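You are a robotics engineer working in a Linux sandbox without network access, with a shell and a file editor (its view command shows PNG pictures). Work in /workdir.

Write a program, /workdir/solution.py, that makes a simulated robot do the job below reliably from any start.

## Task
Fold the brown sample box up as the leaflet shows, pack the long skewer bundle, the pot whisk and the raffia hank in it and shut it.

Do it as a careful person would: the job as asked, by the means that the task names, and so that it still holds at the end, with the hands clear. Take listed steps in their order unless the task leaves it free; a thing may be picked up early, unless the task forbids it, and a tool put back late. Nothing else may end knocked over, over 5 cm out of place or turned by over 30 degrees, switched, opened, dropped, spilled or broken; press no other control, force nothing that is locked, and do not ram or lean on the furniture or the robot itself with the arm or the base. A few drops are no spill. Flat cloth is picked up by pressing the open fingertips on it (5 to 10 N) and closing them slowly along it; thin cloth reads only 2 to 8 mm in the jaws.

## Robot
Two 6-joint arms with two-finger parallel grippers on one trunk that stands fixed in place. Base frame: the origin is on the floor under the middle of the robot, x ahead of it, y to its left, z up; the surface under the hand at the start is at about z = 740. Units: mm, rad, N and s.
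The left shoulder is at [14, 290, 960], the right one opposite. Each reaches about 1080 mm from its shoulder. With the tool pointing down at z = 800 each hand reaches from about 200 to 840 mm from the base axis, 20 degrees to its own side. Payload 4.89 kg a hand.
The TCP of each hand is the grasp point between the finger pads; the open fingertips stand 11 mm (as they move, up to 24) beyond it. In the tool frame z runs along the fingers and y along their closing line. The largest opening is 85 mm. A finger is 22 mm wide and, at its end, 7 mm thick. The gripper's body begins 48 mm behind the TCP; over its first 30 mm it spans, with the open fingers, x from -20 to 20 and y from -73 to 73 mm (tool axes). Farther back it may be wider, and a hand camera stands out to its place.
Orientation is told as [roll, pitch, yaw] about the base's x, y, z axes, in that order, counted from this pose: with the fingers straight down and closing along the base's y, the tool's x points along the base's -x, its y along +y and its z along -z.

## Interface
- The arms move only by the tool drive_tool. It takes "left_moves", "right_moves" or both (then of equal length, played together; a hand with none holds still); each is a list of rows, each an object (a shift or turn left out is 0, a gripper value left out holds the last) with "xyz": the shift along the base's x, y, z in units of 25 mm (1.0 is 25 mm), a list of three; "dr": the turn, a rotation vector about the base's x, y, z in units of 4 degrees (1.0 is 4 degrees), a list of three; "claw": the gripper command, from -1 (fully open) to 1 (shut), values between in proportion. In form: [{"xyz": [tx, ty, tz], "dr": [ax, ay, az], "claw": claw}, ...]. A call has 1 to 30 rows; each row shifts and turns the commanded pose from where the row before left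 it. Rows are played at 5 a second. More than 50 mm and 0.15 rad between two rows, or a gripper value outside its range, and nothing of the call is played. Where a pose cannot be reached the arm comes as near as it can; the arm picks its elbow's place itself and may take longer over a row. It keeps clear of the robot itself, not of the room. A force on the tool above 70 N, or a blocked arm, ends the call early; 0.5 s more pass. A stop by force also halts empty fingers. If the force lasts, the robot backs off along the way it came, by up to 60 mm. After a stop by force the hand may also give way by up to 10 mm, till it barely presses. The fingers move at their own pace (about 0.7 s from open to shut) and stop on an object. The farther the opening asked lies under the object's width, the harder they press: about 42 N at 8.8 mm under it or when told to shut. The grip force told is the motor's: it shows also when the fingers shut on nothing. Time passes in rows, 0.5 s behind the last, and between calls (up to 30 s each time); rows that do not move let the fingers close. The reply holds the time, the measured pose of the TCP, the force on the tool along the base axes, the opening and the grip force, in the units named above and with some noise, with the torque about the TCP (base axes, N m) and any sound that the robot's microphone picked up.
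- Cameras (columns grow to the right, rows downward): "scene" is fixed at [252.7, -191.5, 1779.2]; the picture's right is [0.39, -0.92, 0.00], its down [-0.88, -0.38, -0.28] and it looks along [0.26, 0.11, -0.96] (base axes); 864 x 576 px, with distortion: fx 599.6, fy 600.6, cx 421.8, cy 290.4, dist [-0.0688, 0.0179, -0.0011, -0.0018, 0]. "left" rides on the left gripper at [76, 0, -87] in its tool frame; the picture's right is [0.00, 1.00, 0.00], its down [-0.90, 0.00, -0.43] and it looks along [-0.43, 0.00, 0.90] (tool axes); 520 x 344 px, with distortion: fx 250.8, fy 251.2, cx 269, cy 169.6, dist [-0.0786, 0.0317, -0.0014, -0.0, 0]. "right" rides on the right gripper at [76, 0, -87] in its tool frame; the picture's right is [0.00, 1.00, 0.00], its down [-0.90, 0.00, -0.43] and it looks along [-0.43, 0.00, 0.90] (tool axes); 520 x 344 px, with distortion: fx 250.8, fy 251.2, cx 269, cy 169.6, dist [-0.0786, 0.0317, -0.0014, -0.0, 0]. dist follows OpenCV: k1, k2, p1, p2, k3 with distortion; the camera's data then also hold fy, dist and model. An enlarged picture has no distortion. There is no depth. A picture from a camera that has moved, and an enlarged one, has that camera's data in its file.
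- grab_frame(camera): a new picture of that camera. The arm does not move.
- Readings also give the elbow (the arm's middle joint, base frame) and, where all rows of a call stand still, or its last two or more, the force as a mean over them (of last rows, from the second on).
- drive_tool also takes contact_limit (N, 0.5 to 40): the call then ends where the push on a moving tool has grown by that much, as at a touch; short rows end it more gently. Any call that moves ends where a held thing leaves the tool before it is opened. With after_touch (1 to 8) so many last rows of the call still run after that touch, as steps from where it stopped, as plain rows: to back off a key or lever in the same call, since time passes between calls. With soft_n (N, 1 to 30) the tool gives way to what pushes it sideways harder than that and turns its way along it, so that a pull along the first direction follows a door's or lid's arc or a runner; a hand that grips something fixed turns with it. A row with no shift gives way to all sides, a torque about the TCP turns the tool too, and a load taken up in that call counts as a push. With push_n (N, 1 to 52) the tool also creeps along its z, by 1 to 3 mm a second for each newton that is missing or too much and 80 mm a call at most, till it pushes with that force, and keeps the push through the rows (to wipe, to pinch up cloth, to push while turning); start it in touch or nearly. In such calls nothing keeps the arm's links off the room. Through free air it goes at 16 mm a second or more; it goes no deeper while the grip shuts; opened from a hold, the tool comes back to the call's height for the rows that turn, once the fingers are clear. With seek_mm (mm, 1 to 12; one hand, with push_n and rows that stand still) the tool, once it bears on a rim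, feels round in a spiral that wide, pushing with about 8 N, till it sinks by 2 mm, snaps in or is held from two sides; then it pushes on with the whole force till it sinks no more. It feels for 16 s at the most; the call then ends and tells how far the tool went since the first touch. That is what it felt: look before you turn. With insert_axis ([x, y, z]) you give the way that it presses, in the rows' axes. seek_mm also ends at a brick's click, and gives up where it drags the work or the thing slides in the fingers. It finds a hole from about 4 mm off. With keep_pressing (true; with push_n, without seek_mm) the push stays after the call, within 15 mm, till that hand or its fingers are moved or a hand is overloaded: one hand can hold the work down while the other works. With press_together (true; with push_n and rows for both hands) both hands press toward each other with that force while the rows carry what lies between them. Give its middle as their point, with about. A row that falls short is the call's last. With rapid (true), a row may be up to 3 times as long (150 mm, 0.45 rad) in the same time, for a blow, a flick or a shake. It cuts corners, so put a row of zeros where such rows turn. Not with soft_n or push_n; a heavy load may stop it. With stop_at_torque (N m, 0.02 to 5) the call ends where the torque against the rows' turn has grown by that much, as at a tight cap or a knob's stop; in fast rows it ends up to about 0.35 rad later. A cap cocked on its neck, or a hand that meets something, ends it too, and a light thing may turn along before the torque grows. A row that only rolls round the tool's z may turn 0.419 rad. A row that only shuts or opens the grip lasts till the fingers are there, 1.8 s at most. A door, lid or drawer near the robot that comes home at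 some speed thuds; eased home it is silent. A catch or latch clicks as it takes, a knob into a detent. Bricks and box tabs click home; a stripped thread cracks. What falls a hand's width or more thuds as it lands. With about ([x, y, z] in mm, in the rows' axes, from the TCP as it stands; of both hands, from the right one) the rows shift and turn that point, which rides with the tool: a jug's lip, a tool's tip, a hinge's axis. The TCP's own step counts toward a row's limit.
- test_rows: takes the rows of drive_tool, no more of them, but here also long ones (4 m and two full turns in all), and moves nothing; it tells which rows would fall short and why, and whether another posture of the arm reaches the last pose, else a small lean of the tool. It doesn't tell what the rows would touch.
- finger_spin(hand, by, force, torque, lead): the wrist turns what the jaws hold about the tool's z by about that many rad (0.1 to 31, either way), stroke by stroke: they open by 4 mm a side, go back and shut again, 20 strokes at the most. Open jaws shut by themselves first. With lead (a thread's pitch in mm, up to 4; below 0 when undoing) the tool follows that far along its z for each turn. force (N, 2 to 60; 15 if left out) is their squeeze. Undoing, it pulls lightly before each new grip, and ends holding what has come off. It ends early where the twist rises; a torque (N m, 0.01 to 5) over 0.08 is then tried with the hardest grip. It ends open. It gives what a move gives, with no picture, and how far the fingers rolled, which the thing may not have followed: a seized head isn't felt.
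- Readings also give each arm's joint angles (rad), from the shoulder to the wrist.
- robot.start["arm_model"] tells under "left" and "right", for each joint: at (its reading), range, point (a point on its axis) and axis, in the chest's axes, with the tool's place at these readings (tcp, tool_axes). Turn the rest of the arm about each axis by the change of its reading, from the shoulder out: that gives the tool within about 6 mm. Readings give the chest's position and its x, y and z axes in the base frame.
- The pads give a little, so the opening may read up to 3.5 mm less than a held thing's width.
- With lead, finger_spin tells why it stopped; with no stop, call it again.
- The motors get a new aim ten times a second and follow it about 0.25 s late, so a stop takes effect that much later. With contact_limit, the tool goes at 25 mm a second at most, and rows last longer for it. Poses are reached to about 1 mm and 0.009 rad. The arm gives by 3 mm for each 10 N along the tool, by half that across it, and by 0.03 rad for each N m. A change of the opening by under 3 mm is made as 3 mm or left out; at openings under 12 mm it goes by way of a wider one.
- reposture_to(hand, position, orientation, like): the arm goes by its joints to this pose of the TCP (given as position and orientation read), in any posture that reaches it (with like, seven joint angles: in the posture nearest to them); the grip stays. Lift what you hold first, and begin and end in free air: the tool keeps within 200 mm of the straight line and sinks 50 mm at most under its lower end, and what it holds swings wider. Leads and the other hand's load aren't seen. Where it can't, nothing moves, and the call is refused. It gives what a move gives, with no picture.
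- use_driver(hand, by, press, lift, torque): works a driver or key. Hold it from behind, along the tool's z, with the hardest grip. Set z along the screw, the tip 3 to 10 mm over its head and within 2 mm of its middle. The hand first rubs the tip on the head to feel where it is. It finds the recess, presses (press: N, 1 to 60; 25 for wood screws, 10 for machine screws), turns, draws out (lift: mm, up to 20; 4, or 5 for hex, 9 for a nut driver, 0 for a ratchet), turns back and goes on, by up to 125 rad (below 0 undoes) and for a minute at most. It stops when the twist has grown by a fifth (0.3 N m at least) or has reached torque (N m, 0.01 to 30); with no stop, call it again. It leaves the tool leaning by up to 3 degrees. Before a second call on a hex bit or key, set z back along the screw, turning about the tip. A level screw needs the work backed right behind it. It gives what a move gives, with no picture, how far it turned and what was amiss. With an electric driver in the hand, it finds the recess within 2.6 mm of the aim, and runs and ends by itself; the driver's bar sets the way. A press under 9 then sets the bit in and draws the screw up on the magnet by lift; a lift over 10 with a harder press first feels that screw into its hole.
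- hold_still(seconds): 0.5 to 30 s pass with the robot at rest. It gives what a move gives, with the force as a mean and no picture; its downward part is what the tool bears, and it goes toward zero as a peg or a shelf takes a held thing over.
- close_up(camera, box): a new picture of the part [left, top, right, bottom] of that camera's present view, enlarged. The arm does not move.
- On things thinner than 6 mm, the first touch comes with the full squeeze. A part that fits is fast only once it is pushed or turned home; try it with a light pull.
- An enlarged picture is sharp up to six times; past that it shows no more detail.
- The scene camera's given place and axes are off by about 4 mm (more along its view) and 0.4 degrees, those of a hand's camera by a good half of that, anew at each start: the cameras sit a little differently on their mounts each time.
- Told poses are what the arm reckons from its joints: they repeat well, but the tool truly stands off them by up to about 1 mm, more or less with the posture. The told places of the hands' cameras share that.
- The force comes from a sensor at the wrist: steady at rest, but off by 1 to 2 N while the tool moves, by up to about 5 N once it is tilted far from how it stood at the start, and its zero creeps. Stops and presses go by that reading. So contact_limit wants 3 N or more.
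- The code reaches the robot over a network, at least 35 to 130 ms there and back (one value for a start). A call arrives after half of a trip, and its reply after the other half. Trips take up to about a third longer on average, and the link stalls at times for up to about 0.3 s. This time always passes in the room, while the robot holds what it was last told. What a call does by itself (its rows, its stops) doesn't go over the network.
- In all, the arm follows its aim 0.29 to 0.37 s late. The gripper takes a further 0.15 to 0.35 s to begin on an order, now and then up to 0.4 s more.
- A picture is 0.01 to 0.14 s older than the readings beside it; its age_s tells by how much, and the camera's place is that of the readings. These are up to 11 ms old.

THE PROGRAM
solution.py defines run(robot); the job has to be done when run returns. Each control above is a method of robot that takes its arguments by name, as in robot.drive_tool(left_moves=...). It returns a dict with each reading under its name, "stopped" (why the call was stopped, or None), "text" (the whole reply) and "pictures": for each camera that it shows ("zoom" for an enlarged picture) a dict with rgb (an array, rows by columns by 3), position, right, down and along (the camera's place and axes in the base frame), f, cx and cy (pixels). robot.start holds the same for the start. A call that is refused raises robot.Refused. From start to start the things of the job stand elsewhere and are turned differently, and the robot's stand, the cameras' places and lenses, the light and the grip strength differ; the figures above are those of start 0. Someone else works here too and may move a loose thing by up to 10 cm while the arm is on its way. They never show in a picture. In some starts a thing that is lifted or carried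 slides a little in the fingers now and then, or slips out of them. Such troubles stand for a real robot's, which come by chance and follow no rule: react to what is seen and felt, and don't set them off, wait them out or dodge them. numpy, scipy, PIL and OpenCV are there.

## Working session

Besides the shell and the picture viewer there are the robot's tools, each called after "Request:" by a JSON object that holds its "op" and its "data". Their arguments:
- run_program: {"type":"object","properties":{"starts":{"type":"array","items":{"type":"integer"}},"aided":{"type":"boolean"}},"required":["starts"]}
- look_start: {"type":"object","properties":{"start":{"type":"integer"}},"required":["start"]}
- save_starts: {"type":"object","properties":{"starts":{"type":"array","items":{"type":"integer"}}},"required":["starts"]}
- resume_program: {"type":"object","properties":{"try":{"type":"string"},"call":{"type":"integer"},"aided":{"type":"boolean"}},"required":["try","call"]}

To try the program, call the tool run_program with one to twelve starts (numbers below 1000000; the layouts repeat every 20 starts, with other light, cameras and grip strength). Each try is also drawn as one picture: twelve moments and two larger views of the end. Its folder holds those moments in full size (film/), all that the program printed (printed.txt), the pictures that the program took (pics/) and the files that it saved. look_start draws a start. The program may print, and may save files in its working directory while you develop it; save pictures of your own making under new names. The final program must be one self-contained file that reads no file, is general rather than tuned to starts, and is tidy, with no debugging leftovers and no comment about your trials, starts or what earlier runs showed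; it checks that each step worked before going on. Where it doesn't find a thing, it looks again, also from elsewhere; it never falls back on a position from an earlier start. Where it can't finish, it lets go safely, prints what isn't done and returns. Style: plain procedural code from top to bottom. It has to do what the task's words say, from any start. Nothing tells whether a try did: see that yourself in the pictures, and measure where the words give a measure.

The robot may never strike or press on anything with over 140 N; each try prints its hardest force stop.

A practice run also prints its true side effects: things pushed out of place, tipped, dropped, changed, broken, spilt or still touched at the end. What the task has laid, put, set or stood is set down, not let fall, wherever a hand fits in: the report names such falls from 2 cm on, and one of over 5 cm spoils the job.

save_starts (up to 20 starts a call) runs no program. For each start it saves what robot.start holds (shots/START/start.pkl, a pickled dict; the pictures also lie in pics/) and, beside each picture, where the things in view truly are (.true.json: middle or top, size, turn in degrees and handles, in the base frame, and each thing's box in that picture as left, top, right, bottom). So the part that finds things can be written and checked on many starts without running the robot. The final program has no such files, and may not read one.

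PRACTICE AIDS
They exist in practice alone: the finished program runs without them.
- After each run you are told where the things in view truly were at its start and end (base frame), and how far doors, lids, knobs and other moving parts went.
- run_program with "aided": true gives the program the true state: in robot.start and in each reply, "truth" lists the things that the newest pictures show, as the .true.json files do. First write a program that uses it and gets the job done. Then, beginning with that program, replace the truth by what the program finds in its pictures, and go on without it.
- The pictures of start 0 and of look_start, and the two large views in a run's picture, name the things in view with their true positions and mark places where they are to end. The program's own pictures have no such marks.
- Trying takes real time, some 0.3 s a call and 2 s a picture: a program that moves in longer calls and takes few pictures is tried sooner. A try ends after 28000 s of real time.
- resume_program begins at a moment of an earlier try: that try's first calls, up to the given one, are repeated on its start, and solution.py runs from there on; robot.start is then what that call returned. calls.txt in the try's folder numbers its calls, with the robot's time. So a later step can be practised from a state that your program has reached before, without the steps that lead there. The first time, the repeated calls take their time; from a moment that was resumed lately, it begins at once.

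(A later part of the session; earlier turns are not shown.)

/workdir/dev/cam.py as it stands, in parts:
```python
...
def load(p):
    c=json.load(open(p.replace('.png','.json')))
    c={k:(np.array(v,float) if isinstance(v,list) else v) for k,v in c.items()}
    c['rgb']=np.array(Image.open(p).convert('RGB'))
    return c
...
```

```bash
cd /workdir && ls && cat dev/lib.py
```

```text
dev
pics
runs
shots
solution.py
start0
v
import numpy as np, math, cv2
from scipy.spatial.transform import Rotation as Rot
HANDS=('left','right')
R0=np.diag([-1.,1.,-1.])
S={}
D=np.radians
def unit(v):
    v=np.asarray(v,float); return v/np.linalg.norm(v)
def rot(axis,deg): return Rot.from_rotvec(unit(axis)*D(deg)).as_matrix()
def measured(h):
    r=S['r']; return np.array(r[h+'_position']),Rot.from_euler('xyz',r[h+'_orientation']).as_matrix()@R0
def init(robot):
    S['robot']=robot; S['r']=robot.start; S['truth']={}
    for h in HANDS:
        p,R=measured(h); w=S['r'][h+'_opening']
        S[h]=(p,R,85. if w>83 else 0. if w<2 else w)
    keep(robot.start)
def keep(r):
    for t in r.get('truth') or []:
        S['truth'][t['name'].replace('brown sample box ','')]=dict(t,t=r.get('t',S['r'].get('t')))
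def reach(w):
    return math.sqrt(57.5**2-(w/2-5.5)**2)-33.0
def tip(p,R,w=0.,off=(0,0,0)):
    "pose of the TCP whose fingertip middle (+off in tool axes) is at p"
    return (np.asarray(p,float)-R@(np.array([0,0,reach(w)])+off),R,w)
def tipnow(h,cmd=False):
    p,R=S[h][:2] if cmd else measured(h)
    return p+R[:,2]*reach(S[h][2])
def axes(z,x):
    z=unit(z); x=np.asarray(x,float); x=unit(x-z*(x@z)); return np.column_stack([x,np.cross(z,x),z])
def rows_for(paths,step,turn):
    rows={h:[] for h in paths}; ends={h:[] for h in paths}
    n=max(len(v) for v in paths.values()); cur={h:S[h] for h in paths}
    for i in range(n):
        seg={}
        for h,v in paths.items():
            g=v[min(i,len(v)-1)]
            seg[h]=(g[0]-cur[h][0],Rot.from_matrix(g[1]@cur[h][1].T).as_rotvec(),g)
        k=max(1,max(math.ceil(max(np.linalg.norm(d)/step,np.linalg.norm(a)/turn)-1e-6) for d,a,_ in seg.values()))
        for h,(d,a,g) in seg.items():
            for j in range(1,k+1):
                w=cur[h][2]+(g[2]-cur[h][2])*j/k
                rows[h].append({'xyz':(d/k/25).tolist(),'dr':(np.degrees(a)/k/4).tolist(),'claw':float(np.clip(1-2*w/85,-1,1))})
                ends[h].append((cur[h][0]+d*j/k,Rot.from_rotvec(a*j/k).as_matrix()@cur[h][1],w))
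            cur[h]=g
    return rows,ends
def go(left=None,right=None,step=40.,turn=0.14,**kw):
    paths={h:(v if isinstance(v,list) else [v]) for h,v in (('left',left),('right',right)) if v is not None}
    rows,ends=rows_for(paths,step,turn)
    n=len(next(iter(rows.values()))); check(ends)
    for a in range(0,n,30):
        r=S['robot'].drive_tool(**{h+'_moves':v[a:a+30] for h,v in rows.items()},**kw)
        S['r']=r; keep(r); S['calls']=S.get('calls',0)+1
        for h in paths:
            S[h]=ends[h][min(a+30,n)-1]
        if r['stopped']:
            for h in HANDS: S[h]=(*measured(h),S[h][2])
            if 'as much as was asked' not in r['stopped']: print('  STOP:',r['stopped'][:110])
            if 'left the tool' in r['stopped']:
                k=a+int(r['stopped'].split('row ')[1].split()[0])-1
                return go(**{h:e[k:] for h,e in ends.items()},step=step*1.01,turn=turn*1.01,**kw)
            return r
    return r
def mv(h,p,**kw): return go(**{h:p},**kw)
def shift(h,d,w=None,**kw):
    p,R,w0=S[h]; return mv(h,(p+np.asarray(d,float),R,w0 if w is None else w),**kw)
def test(left=None,right=None):
    paths={h:(v if isinstance(v,list) else [v]) for h,v in (('left',left),('right',right)) if v is not None}
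    rows,_=rows_for(paths,2000,3.)
    return S['robot'].test_rows(**{h+'_moves':v for h,v in rows.items()})['text']
def box():
    b=S['truth']['brown sample box']
    a=D(b['yaw']); 
    ax=[]
    for n,sg in (('front wall',-1),('back wall',1)):
        t=S['truth'].get(n)
        if t and t['t']==b['t']: a=math.atan2(sg*t['axis'][1],sg*t['axis'][0])
    S['o']=np.array([b['centre'][0],b['centre'][1],740.]); S['B']=rot((0,0,1),np.degrees(a))
def W(u,v,z): return S['o']+S['B']@np.array([u,v,z],float)
def V(u,v,z): return S['B']@np.array([u,v,z],float)
def toB(p): return S['B'].T@(p-S['o'])
SHORT={'left side':'LS','right side':'RS','left front ear':'LFE','right front ear':'RFE','left back ear':'LBE','right back ear':'RBE','front wall':'FW','wall top':'WT','inner wall':'IW','back wall':'BW','lid':'LID','left lid wing':'LW','right lid wing':'RW','lid flap':'FL'}
def say(tag='',hands=HANDS):
    r=S['r']; T=S['truth']; s=f"[{S.get('calls',0)}] {tag}: "
    for h in hands:
        e=np.round(measured(h)[0]-S[h][0],1)
        f=lambda v,n=1:','.join(f'{x:.{n}f}' for x in v)
        s+=f"{h[0].upper()}({f(toB(tipnow(h)))}) F({f(S['B'].T@r[h+'_contact_force'])}) w{r[h+'_opening']:.0f} "+(f"e({f(e,0)}) " if np.abs(e).max()>3 else '')
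    b=T.get('brown sample box')
    if b: s+=f"|{b['centre'][0]:.0f},{b['centre'][1]:.0f},{b['yaw']:.0f}{'' if b['t']==r['t'] else '?'}{' tilt%d'%b['tilt'] if b['tilt'] else ''} "
    s+=' '.join(f"{k}={T[n]['now']:.0f}" for n,k in SHORT.items() if n in T and T[n]['t']==r['t'] and abs(T[n]['now'])>0.5)
    for l in r['text'].split('\n'):
        if not l.startswith(('t:','left_','right_','chest','left joints','right joints','stopped in','stops so far')): s+=' // '+l
    print(s)
def project(c,P):
    d=np.asarray(P,float)-c['position']
    z=d@c['along']; x=d@c['right']/z; y=d@c['down']/z
    if 'dist' in c:
        k1,k2,p1,p2,k3=c['dist']; r2=x*x+y*y
        g=1+k1*r2+k2*r2*r2+k3*r2**3
        x,y=x*g+2*p1*x*y+p2*(r2+2*x*x), y*g+p1*(r2+2*y*y)+2*p2*x*y
    return np.stack([c['f']*x+c['cx'],c.get('fy',c['f'])*y+c['cy']],-1)
def frame(cam='scene'):
    r=S['robot'].grab_frame(camera=cam); S['calls']=S.get('calls',0)+1; keep(r); S['cam_'+cam]=r['pictures'][cam]; return r['pictures'][cam]
def zoom(p=None,half=170):
    c=S.get('cam_scene') or (S['robot'].start.get('scene') or S['robot'].start.get('pictures',{}).get('scene')) or frame()
    S['cam_scene']=c
    p=W(0,0,20) if p is None else p
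    q=project(c,p); k=half*c['f']/((p-c['position'])@c['along'])
    b=[int(max(0,q[0]-1.5*k)),int(max(0,q[1]-k)),int(min(863,q[0]+1.5*k)),int(min(575,q[1]+k))]
    r=S['robot'].close_up(camera='scene',box=b); S['calls']=S.get('calls',0)+1; keep(r); return r['pictures']['zoom']
np.set_printoptions(suppress=True,precision=2,linewidth=200)
exec(open('/workdir/dev/clear.py').read())
```

```bash
cd /workdir && cat dev/steps.py && cat solution.py && cat dev/cam.py && cat dev/sheet.py
```

```text
UP=np.array([0,0,1.])
T=3.0
def box():
    Tr=S['truth']; b=Tr['brown sample box']; a=D(b['yaw'])
    piv={'front wall':(0,-69),'back wall':(0,69),'left side':(-111.5,0),'right side':(111.5,0)}
    A=[(0,0)];P=[b['centre'][:2]]
    for n,q in piv.items():
        if n in Tr and Tr[n]['t']==b['t']: A.append(q);P.append(Tr[n]['pivot'][:2])
    A=np.array(A,float);P=np.array(P,float)
    if len(A)>2:
        a0=A-A.mean(0);p0=P-P.mean(0); a=(a+math.atan2((a0[:,0]*p0[:,1]-a0[:,1]*p0[:,0]).sum(),(a0*p0).sum()))/2
    S['B']=rot(UP,np.degrees(a)); S['o']=np.r_[P.mean(0)-S['B'][:2,:2]@A.mean(0),740.]
def orient(cam,lean=(0,0)):
    "camera side and lean of the tool's top (degrees), both in the box's axes"
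    R=axes(-UP,V(cam[0],cam[1],0)); l=V(lean[0],lean[1],0); n=np.linalg.norm(l)
    return rot(np.cross(UP,l),n)@R if n>1e-6 else R
def yaw_of(R):
    z=R[:,2]; ax=np.cross(z,-UP); n=np.linalg.norm(ax)
    F=rot(ax,np.degrees(math.atan2(n,-z[2])))@R if n>1e-6 else R
    return math.degrees(math.atan2(-F[1,0],-F[0,0]))
def route(h,goal,height=90):
    "over the box at a safe height"
    p,R,w=S[h]; q,Q,w2=goal; z=740+height+24
    a=np.r_[p[:2],max(p[2],z)]; b=np.r_[q[:2],max(q[2],z)]
    path=[(a,R,w)]
    if abs(yaw_of(R)-yaw_of(Q))>120: path.append(((a+b)/2,rot(UP,(yaw_of(R)+yaw_of(Q))/2)@R0,w2))
    else: path.append(((a+b)/2,Rot.from_rotvec(Rot.from_matrix(Q@R.T).as_rotvec()/2).as_matrix()@R,w2))
    return path+[(b,Q,w2)]
def lowest(R,w,p):
    "pose whose fingertips' lowest corner is at p's height, the tips' middle over p"
    drop=10.5*abs(R[2,0])+(w/2+6)*abs(R[2,1])
    return tip(p+UP*drop,R,w)
def force(h): return np.array(S['r'][h+'_contact_force'])

def hold(h,f):
    r=S['robot'].drive_tool(**{h+'_moves':[{}]*8},push_n=f,insert_axis=[0,0,-1],keep_pressing=True)
    S['r']=r; keep(r); S['calls']=S.get('calls',0)+1; S[h]=(*measured(h),S[h][2])
    if r['stopped']: print('  STOP',r['stopped'])
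def press(h,u,v,R,w=0,f=36,z=T):
    g=lowest(R,w,W(u,v,z+6))
    mv(h,route(h,g)+[g]); mv(h,lowest(R,w,W(u,v,z)),step=3); hold(h,f)
def unpress(h):
    shift(h,UP*24,step=6); S[h]=(*measured(h),S[h][2])
def wait(t):
    S['r']=S['robot'].hold_still(seconds=t); keep(S['r']); S['calls']=S.get('calls',0)+1
def aside(h,y=170):
    p=W(0,0,150)+[-30,y*(1 if h=='left' else -1)*1.6,0]
    return route(h,tip(p,S[h][1],S[h][2]))
def toe(c,d,cam,tilt=5):
    d=np.array(d,float); R=orient(cam,-d*tilt); dw=V(*d,0); side=-np.sign(R[:,1]@dw)
    return lambda s,z,w=70: tip(W(*c,0)+dw*s+UP*z,R,w,(0,side*w/2,0))
def prise(h,P,L,dep=11,lift=45,H=20):
    g=P(-L-7,8); mv(h,route(h,g)+[g]); f0=force(h); d=unit(P(1,0)[0]-P(0,0)[0])
    mv(h,[P(-L-6,-1.5),P(-L+dep,-1.5)],step=3); say('push',[h])
    dep+=np.clip((H+(force(h)-f0)@d)/1.8,-4,4)
    def edge(a,push): return P(-L*math.cos(D(a))+push,-1.5+L*math.sin(D(a)))
    mv(h,[edge(a,dep) for a in np.linspace(0,lift,6)],step=3); say('lifted',[h])
    mv(h,[edge(lift-8,2),edge(lift/2,-5),P(-L-7,6)],step=6); say('rest',[h])
def lift_flat(h,P,L,dep=8):
    prise(h,P,L)
    def edge(a,push,low=0): return P(-L*math.cos(D(a))+push,max(1,-1.5+L*math.sin(D(a))-low))
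    mv(h,[P(-L-3,1),P(-L+dep,1)]+[edge(a,dep,4.5) for a in np.linspace(12,45,5)]+[edge(60,6,6),edge(75,6,6)],step=4); say('75',[h])
def fold_on(h,P,L,top,over=3,dwell=25,rest=70,w2=30,r=None):
    r=r or L-8.5
    def face(a,push=0,w=w2): return P(-r*math.cos(D(a))-(1.5-push)*math.sin(D(a)),1.5+r*math.sin(D(a))-(1.5-push)*math.cos(D(a)),w)
    arc=list(np.linspace(90,top,int((top-90)/15)+2))
    mv(h,[face(80,3)]+[face(a,3+(over-3)*np.clip((a-top+30)/30,0,1)) for a in arc]+[face(top,over)]*dwell,step=5); say('folded',[h])
    mv(h,[face(a) for a in arc[::-1]]+[face(rest,-3),P(-L*math.cos(D(rest))-6,L+15,w2)],step=12); say('free',[h])
def fold_ear(h,su,sv,cam,zt=13,pinch=7):
    "the inner finger sweeps the ear round, then the jaws pinch it to the wall"
    R=orient(cam); side=np.sign(R[:,1]@V(-su,0,0))
    def P(i,b,w=50,z=zt): return tip(W(su*(111.5-i),sv*(65.8-b),z),R,w,(0,side*w/2,0))
    g=P(-42,4,16); mv(h,route(h,g)+[g])
    mv(h,[P(-34,-16,20),P(-20,-30,34),P(-6,-33,46),P(10,-30),P(22,-20,40),P(26,-8,33),P(26,0,31)],step=7); say('swept',[h])
    mv(h,[P(25,10,27),P(20,22,22),P(12,26,14),P(pinch-1.5,26,pinch)],step=3); say('pinched',[h])
    mv(h,[P(14,26,16),P(22,20,24),P(26,8,28),P(26,-8,31),P(26,-18,34)],step=5); say('let go',[h]); mv(h,P(26,-18,34,55),step=10); say('free',[h])
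def roll_front(h,u=0):
    def A(v,z,lean,w): return tip(W(u,v,z),orient((-1,0),(0,-lean)),w,(0,-w/2,0))
    prise(h,toe((u,-107.2),(0,1),(-1,0)),43.3,lift=55)
    if S['truth']['wall top']['now']<10: raise SystemExit
    P=toe((u,-69),(0,1),(-1,0))
    mv(h,[A(-164,14,44,70),A(-162,6,44,70)],step=20)
    arc=lambda a,lean,w: A(-69-68*math.cos(D(a)),1.5+68*math.sin(D(a)),lean,w)
    mv(h,[A(-145,6,44,70),arc(10,44,70),arc(25,44,70)],step=5); say('under',[h])
    mv(h,[arc(40,40,70),arc(55,32,60),arc(70,24,50),arc(85,14,40),arc(100,5,30)],step=7); say('upright',[h])
    def over(a,r=31): return P(1.5+r*math.sin(D(a))-1.5*math.cos(D(a)),39.7+r*math.cos(D(a))+1.5*math.sin(D(a)),30)
    pass
    for a in (40,65,90,105,120):
        mv(h,over(a),step=5); say(f'over{a}',[h])
    wait(3)
    mv(h,[over(90),over(60,33),over(30,40),P(-25,95,30)],step=10); say('set',[h])
    mv(h,[A(-115,80,40,64),A(-108,24,40,64)],step=20); say('before',[h])
    mv(h,[A(-85,24,40,64),A(-70,27,40,64)],step=6); say('FW up',[h])
    for z,lean,w in ((27,32,42),(24,18,36),(18,8,28),(14,0,18),(14,0,13),(14,0,8),(14,0,0)):
        mv(h,[A(-70.5,z,lean,w)]*3,step=3); say(f'z{z} w{w}',[h])
    mv(h,[A(-78,14,0,24)],step=3); mv(h,A(-78,60,0,24),step=10); say('free',[h])
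def tuck_front(h,u=-30):
    def AB(a,b):
        d=np.subtract(b,a); w=np.hypot(*d)
        return tip(W(u,*a),orient((-1,0),(0,-np.degrees(math.atan2(d[1],d[0])))),w,(0,-w/2,0))
    mv(h,[AB((-140,60),(-110,89)),AB((-135,34),(-105,63))],step=20); say('before',[h])
    for a,b in (((-100,35),(-70,64)),((-71,32),(-41.6,60.7)),((-70.5,31),(-37,52.5)),((-70,29),(-34.5,40.5)),((-70,24),(-37.5,26.5)),((-70,18),(-48,18))):
        mv(h,AB(a,b),step=4); say(f'B{b}',[h])
    for v,z,w in ((-62,16,14),(-64,16,7),(-65.5,15,0),(-65.5,12,0),(-65.5,8,0)):
        mv(h,[tip(W(u,v,z),orient((-1,0)),w)]*4,step=3); say(f'z{z} w{w}',[h])
def tuck_front(h,u=-61):
    def AB(a,b):
        d=np.subtract(b,a); w=np.hypot(*d)
        return tip(W(u,*a),orient((-1,0),(0,-np.degrees(math.atan2(d[1],d[0])))),w,(0,-w/2,0))
    mv(h,[AB((-140,60),(-110,89)),AB((-135,34),(-105,65))],step=20); say('before',[h])
    for a,b in (((-100,35),(-68,67)),((-71,32),(-38.5,62.5)),((-70.5,31),(-33.5,53)),((-70,28),(-30.5,38.2)),((-70,23),(-32,26)),((-70,16),(-37,16)),((-70,10),(-45,10))):
        mv(h,AB(a,b),step=4); say(f'B{b}',[h])
    for v,z,w in ((-62,10,15),(-64,11,7),(-65.5,11,0),(-65.5,8,0)):
        mv(h,[tip(W(u,v,z),orient((-1,0)),w)]*4,step=3); say(f'z{z} w{w}',[h])
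def touch(v,z,total,lean,push=0,u=0):
    "shut tip on the outer face of a panel that has turned by total degrees, at the mid-plane point v,z"
    R=orient((0,1),(0,lean)); n=V(0,math.sin(D(total)),-math.cos(D(total)))
    side=np.sign(n@R[:,0]) if total>90 else 1
    return tip(W(u,v,z)+n*(1.5-push),R,0,(-10.5*np.clip(n@R[:,0]*8,-1,1) if total>90 else -10.5,0,0))
def lid_point(bw,lid,r):
    return (69+38.2*math.cos(D(bw))+r*math.cos(D(bw+lid)),1.5+38.2*math.sin(D(bw))+r*math.sin(D(bw+lid)))
def lift_by_flap(h,fl=70):
    def P(b,along=10,w=0):
        v,z=lid_point(b,0,128); a=b+fl
        return tip(W(0,v+along*math.cos(D(a)),z+along*math.sin(D(a))),orient((-1,0),(0,90-a)),w)
    g=P(0,45,30); mv(h,route(h,g)+[g]); mv(h,[P(0,12,30),P(0,12,0)],step=8); wait(.6); say('pinched',[h])
    mv(h,[P(b,12) for b in (10,20,30,40,50,55,55,55,40,28)],step=15); say('lowered',[h])
    mv(h,[P(28,12,30),P(28,14,30),P(28,50,30)],step=8); say('let go',[h])
def raise_back(h,b0):
    T_=lambda b,r,lean,push=0: touch(*lid_point(b,0,r),b,lean,push)
    g=T_(b0-8,165,45); mv(h,[(S[h][0]+V(0,90,20),S[h][1],0)]); mv(h,route(h,g)+[g])
    mv(h,[T_(b0-8,113,45),T_(b0+5,113,45),T_(max(45,b0+12),110,45),T_(max(60,b0+18),95,45),T_(76,78,40),T_(90,62,35,1)],step=10); say('upright',[h])
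def shut_lid(h):
    for a,lean in ((15,30),(30,26),(45,22),(55,20),(65,18),(72,18),(78,18),(84,18),(88,18),(92,18)):
        mv(h,touch(*lid_point(90,a,62),90+a,lean,1),step=6); say(f'lid{a}')
def shoehorn(h,f=20,v=-59,lean=14):
    R=orient((0,-1),(0,-lean)); P=lambda z: tip(W(0,v,z),R,0,(-10.5,0,0))
    z=41.2+(70.5+v)*math.tan(D(lean))
    mv(h,route(h,P(z+8))+[P(z+8)]); mv(h,P(z),step=3); hold(h,f); say('horn',[h])
exec(open('/workdir/dev/lib.py').read()); exec(open('/workdir/dev/steps.py').read())
def run(robot):
    init(robot); frame(); box(); h='left'
    for (u,v,cam,f,w) in ((0,56,(0,1),8,85),(0,0,(0,1),4,85),(130,0,(-1,0),6,85),(0,88,(0,1),6,85)):
        box(); R=orient(cam); g=tip(W(u,v,10),R,w); mv(h,route(h,g,40)+[g]); f0=force(h)
        mv(h,tip(W(u,v,3-f*.33),R,w),step=3); say(f'pressed {u},{v}',[h]); print(force(h)-f0)
        p,R,w=S[h]
        for a in (15,30):
            mv(h,(p,rot(UP,a)@R,w),turn=.06); say(f'turn{a}',[h]); print(S['r']['left_torque'])
        mv(h,(p+[0,30,0],rot(UP,30)@R,w),step=6); say('drag',[h])
        mv(h,(p,R,w),turn=.06,step=6); say('back',[h])
        shift(h,UP*20)
import numpy as np, json, cv2
from PIL import Image
def load(p):
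    c=json.load(open(p.replace('.png','.json')))
    c={k:(np.array(v,float) if isinstance(v,list) else v) for k,v in c.items()}
    c['rgb']=np.array(Image.open(p).convert('RGB'))
    return c
def project(c,P):
    d=np.asarray(P,float)-c['position']
    z=d@c['along']; x=d@c['right']/z; y=d@c['down']/z
    if 'dist' in c:
        k1,k2,p1,p2,k3=c['dist']; r2=x*x+y*y
        g=1+k1*r2+k2*r2*r2+k3*r2**3
        x,y=x*g+2*p1*x*y+p2*(r2+2*x*x), y*g+p1*(r2+2*y*y)+2*p2*x*y
    return np.stack([c['f']*x+c['cx'],c.get('fy',c['f'])*y+c['cy']],-1)
def rect(c,o,yaw,u0,u1,v0,v1,z,s):
    u,v=np.meshgrid(np.arange(u0,u1,1/s),np.arange(v1,v0,-1/s))
    ca,sa=np.cos(yaw),np.sin(yaw)
    P=np.stack([o[0]+u*ca-v*sa,o[1]+u*sa+v*ca,np.full_like(u,z)],-1)
    q=project(c,P).astype(np.float32)
    return cv2.remap(c['rgb'],q[...,0],q[...,1],cv2.INTER_CUBIC)
import sys,glob,os
from PIL import Image, ImageDraw
d=sys.argv[1] if len(sys.argv)>1 and sys.argv[1]!='-' else sorted(glob.glob('/workdir/runs/*'))[-1]
if not os.path.exists(d): d=sorted(glob.glob('/workdir/runs/'+d+'*'))[0]
fs=[f for f in sorted(glob.glob(d+'/pics/*.png')) if not os.path.basename(f).startswith('000')]
sel=sys.argv[2] if len(sys.argv)>2 else ':'
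if ':' in sel: fs=fs[slice(*[int(x) if x else None for x in sel.split(':')])]
else: fs=[f for f in fs if int(os.path.basename(f).split('_')[0]) in map(int,sel.split(','))]
if not fs: Image.new("RGB",(8,8)).save("/workdir/v/m.png"); sys.exit("no pictures")
nc=int(sys.argv[3]) if len(sys.argv)>3 else (2 if len(fs)<=4 else 3)
w=int(sys.argv[4]) if len(sys.argv)>4 else 1320//nc; h=w*2//3
im=Image.new('RGB',(w*nc,h*((len(fs)+nc-1)//nc)))
for i,f in enumerate(fs):
    p=Image.open(f).convert('RGB'); k=min(w/p.width,h/p.height); p=p.resize((int(p.width*k),int(p.height*k)),Image.LANCZOS)
    ImageDraw.Draw(p).text((4,4),os.path.basename(f)[:-4],fill=(255,255,0)); im.paste(p,((i%nc)*w,(i//nc)*h))
im.save('/workdir/v/m.png'); print(d,len(fs))
```

View /workdir/start0/pics/000_scene.png

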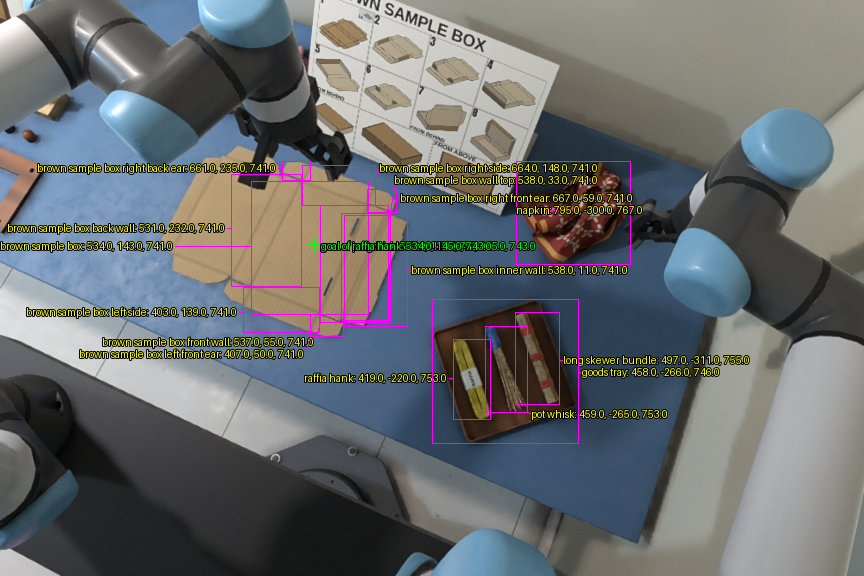

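```bash
cd /workdir && cat dev/clear.py && cat dev/top.py && cat dev/off.py && python3 -c "
import json
t=json.load(open('shots/0/pics/000_scene.true.json'))
print(json.dumps(t)[:6000])
"; nproc; free -g; ls runs | tail -5
```

```text
def _boxes(w):
    t=reach(w); B=[]
    def add(n,c,h,a=0.):
        B.append((n,np.array(c,float),np.array(h,float),rot((1,0,0),a) if a else np.eye(3)))
    def link(n,a,b,hx,th):
        d=np.subtract(b,a); add(n,(0,(a[0]+b[0])/2,(a[1]+b[1])/2),(hx,np.linalg.norm(d)/2+th,th),math.degrees(math.atan2(d[1],d[0])))
    for s in (-1,1):
        add('pad',(0,s*(w/2+3),t-18.75),(11,3,18.75))
        add('back',(0,s*(w/2+9),t-25),(9,3,18.5))
        link('foll',(s*(w/2+7),t-45),(s*(w/2+23),t-50),13.5,6)
        link('coup',(s*(w/2+23),t-50),(s*(56+6*min(w,60)/60),-63-22*w/85),16,6)
        link('inner',(s*(w/2+7),t-45),(s*13,-78),19,5)
    add('palm',(0,0,-60),(14,26,12)); add('palm',(0,0,-85),(19,62 if w>30 else 45,12))
    add('cam',(78,0,-96),(18,13,19)); add('cam',(50,0,-112),(14,6,9)); add('box',(-41,0,-98),(12,18,22))
    return B
_CY=[('body',-142,-92,37.5),('wrist',-190,-142,40),('wrist',-300,-190,46)]
def _points(w):
    P=[];N=[]
    for n,c,h,R in _boxes(w):
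        g=np.stack(np.meshgrid(*[np.linspace(-x,x,max(2,int(2*x/9)+2)) for x in h]),-1).reshape(-1,3)
        g=g[(np.abs(np.abs(g)-h)<1e-6).sum(1)>=1]; P.append(g@R.T+c); N+=[n]*len(g)
    for n,a,b,r in _CY:
        z,t=np.meshgrid(np.linspace(a,b,int((b-a)/15)+2),np.arange(16)*np.pi/8); P.append(np.c_[r*np.cos(t).ravel(),r*np.sin(t).ravel(),z.ravel()]); N+=[n]*z.size
    return np.vstack(P),np.array(N)
_C={}
def _model(w):
    k=int(round(w/3))
    if k not in _C: _C[k]=(_boxes(min(85,k*3.)),*_points(min(85,k*3.)))
    return _C[k]
def _sdf(Q,boxes):
    best=(1e9,'',0)
    for n,c,h,R in boxes:
        q=np.abs((Q-c)@R)-h; d=np.linalg.norm(np.maximum(q,0),axis=1)+np.minimum(q.max(1),0); i=d.argmin()
        if d[i]<best[0]: best=(d[i],n,i)
    return best
def gap(a,b):
    if np.linalg.norm(a[0]-b[0])>450: return (200,'')
    out=[]
    for x,y in ((a,b),(b,a)):
        _,P,N=_model(x[2]); Q=(P@x[1].T+x[0]-y[0])@y[1]
        d,n,i=_sdf(Q,_model(y[2])[0]); out.append((d,(N[i]+'/'+n) if x is a else n+'/'+N[i]))
        for n,z0,z1,r in _CY:
            q=np.c_[np.hypot(Q[:,0],Q[:,1])-r,np.abs(Q[:,2]-(z0+z1)/2)-(z1-z0)/2]; d=np.linalg.norm(np.maximum(q,0),axis=1)+np.minimum(q.max(1),0); i=d.argmin()
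            out.append((d[i],(N[i]+'/'+n) if x is a else n+'/'+N[i]))
    return min(out)
def floor_gap(a):
    _,P,N=_model(a[2]); z=(P@a[1].T+a[0])[:,2]-740; z[(N=='pad')|(N=='back')]=99; i=z.argmin(); return z[i],N[i]
def check(ends):
    n=len(next(iter(ends.values()))); g=(1e9,''); f=(1e9,'')
    for i in list(range(0,n,2))+[n-1]:
        st={h:(ends[h][i] if h in ends else ((measured(h)[0],)+tuple(S[h][1:]))) for h in HANDS}
        g=min(g,gap(st['left'],st['right']))
        for h in ends: f=min(f,floor_gap(st[h]))
    if g[0]<12: print(f'  hands gap {g[0]:.0f} {g[1]}')
    if f[0]<0: print(f'  floor gap {f[0]:.0f} {f[1]}')
    if g[0]<0: raise SystemExit('hands would collide')
import sys; sys.path.insert(0,'/workdir/dev')
from cam import *
from PIL import ImageDraw
ids=list(map(int,sys.argv[1].split(','))); s=float(sys.argv[2]) if len(sys.argv)>2 else 0.4; nc=int(sys.argv[3]) if len(sys.argv)>3 else 3
ims=[]
for i in ids:
    c=load(f'/workdir/shots/{i}/pics/000_scene.png')
    y,x=np.meshgrid(np.arange(800,-500,-1/s),np.arange(1000,50,-1/s))
    q=project(c,np.stack([x,y,np.full_like(x,740)],-1)).astype(np.float32)
    im=Image.fromarray(cv2.remap(c['rgb'],q[...,0],q[...,1],cv2.INTER_LINEAR)); d=ImageDraw.Draw(im)
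    for X in range(200,1000,100):
        d.line([(0,(1000-X)*s),(8,(1000-X)*s)],fill=(255,255,0)); d.text((10,(1000-X)*s-5),str(X),fill=(255,255,0))
        for Y in range(-400,800,100): d.point([((800-Y)*s+a,(1000-X)*s+b) for a in (0,1) for b in (0,1)],fill=(255,0,255) if Y else (0,255,0))
    d.text((im.width-20,4),str(i),fill=(255,0,0)); ims.append(im)
w,h=ims[0].size; M=Image.new('RGB',(w*nc,h*((len(ims)+nc-1)//nc)))
for k,im in enumerate(ims): M.paste(im,(k%nc*w,k//nc*h))
M.save('/workdir/v/m.png')
exec(open('/workdir/dev/lib.py').read()); exec(open('/workdir/dev/steps.py').read())
S['o']=np.array([540,150,740.]); S['B']=np.eye(3)
{"time_s": 0.0, "things": [{"name": "brown sample box", "centre": [534.0, 143.0, 741.0], "size": [223.0, 138.0, 3.0], "yaw": 2.0, "tilt": 0, "foot_top_z": [740.0, 743.0], "box": [251, 181, 368, 314]}, {"name": "long skewer bundle", "centre": [497.0, -311.0, 755.0], "size": [160.0, 23.0, 23.0], "yaw": 41.0, "tilt": 0, "foot_top_z": [744.0, 767.0], "box": [515, 312, 559, 404]}, {"name": "brown sample box inside", "top": [534.0, 145.0, 743.0], "size": [196.0, 101.0], "yaw": 2.0}, {"name": "pot whisk", "centre": [459.0, -265.0, 753.0], "size": [147.0, 32.0, 18.0], "yaw": 41.0, "tilt": 0, "foot_top_z": [743.0, 762.0], "box": [485, 326, 527, 412]}, {"name": "raffia hank", "centre": [419.0, -220.0, 753.0], "size": [140.0, 28.0, 18.0], "yaw": 41.0, "tilt": 0, "foot_top_z": [744.0, 762.0], "box": [453, 339, 490, 419]}, {"name": "napkin", "centre": [795.0, -300.0, 767.0], "corners": [[670.0, -291.0, 761.0], [799.0, -373.0, 790.0], [899.0, -293.0, 759.0], [762.0, -174.0, 749.0]], "top_z": 816.0, "own_corners": [[794.0, -337.0, 740.0], [844.0, -298.0, 741.0], [762.0, -174.0, 749.0], [694.0, -282.0, 740.0]], "lies_open": 0.22, "box": [516, 161, 630, 264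]}, {"name": "brown sample box front wall", "centre": [537.0, 55.0, 741.0], "moves": "turns", "axis": [-1.0, -0.03, 0.0], "pivot": [536.0, 74.0, 741.0], "now": -0.0, "shut_open": [90.0, 0.0], "box": [320, 205, 388, 322]}, {"name": "brown sample box wall top", "centre": [538.0, 33.0, 741.0], "moves": "turns", "axis": [-1.0, -0.03, 0.0], "pivot": [538.0, 36.0, 741.0], "now": -0.0, "shut_open": [90.0, 0.0], "box": [341, 213, 390, 320]}, {"name": "brown sample box inner wall", "centre": [538.0, 11.0, 741.0], "handles": [[539.0, 0.0, 741.0]], "moves": "turns", "axis": [-1.0, -0.03, 0.0], "pivot": [538.0, 30.0, 741.0], "now": 0.0, "shut_open": [90.0, 0.0], "box": [344, 215, 407, 326]}, {"name": "brown sample box right side", "centre": [664.0, 148.0, 741.0], "moves": "turns", "axis": [0.03, -1.0, 0.0], "pivot": [645.0, 147.0, 741.0], "now": 0.0, "shut_open": [90.0, 0.0], "box": [302, 165, 375, 205]}, {"name": "brown sample box right front ear", "centre": [667.0, 59.0, 741.0], "handles": [[664.0, 41.0, 741.0]], "moves": "turns", "axis": [-1.0, -0.03, 0.0], "pivot": [667.0, 82.0, 741.0], "now": 0.0, "shut_open": [90.0, 0.0], "box": [367, 189, 396, 212]}, {"name": "brown sample box back wall", "centre": [531.0, 232.0, 741.0], "moves": "turns", "axis": [1.0, 0.03, 0.0], "pivot": [532.0, 212.0, 741.0], "now": -0.0, "shut_open": [90.0, 0.0], "box": [231, 174, 301, 286]}, {"name": "brown sample box left side", "centre": [403.0, 139.0, 741.0], "moves": "turns", "axis": [-0.03, 1.0, 0.0], "pivot": [422.0, 140.0, 741.0], "now": 0.0, "shut_open": [90.0, 0.0], "box": [243, 287, 319, 332]}, {"name": "brown sample box left front ear", "centre": [407.0, 50.0, 741.0], "handles": [[415.0, 33.0, 741.0]], "moves": "turns", "axis": [-1.0, -0.03, 0.0], "pivot": [405.0, 73.0, 741.0], "now": 0.0, "shut_open":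 [90.0, 0.0], "box": [310, 314, 343, 336]}, {"name": "goods tray", "centre": [458.0, -266.0, 746.0], "size": [200.0, 200.0, 12.0], "yaw": 41.0, "tilt": 0, "foot_top_z": [740.0, 752.0], "box": [432, 299, 578, 443]}, {"name": "brown sample box right back ear", "centre": [661.0, 235.0, 741.0], "handles": [[657.0, 251.0, 741.0]], "moves": "turns", "axis": [1.0, 0.03, 0.0], "pivot": [663.0, 214.0, 741.0], "now": 0.0, "shut_open": [90.0, 0.0], "box": [282, 161, 310, 180]}]}
2
               total        used        free      shared  buff/cache   available
Mem:               3           0           3           0           0           3
Swap:              0           0           0
038_start20
039_start20
040_start20
041_start20
042_start0
```

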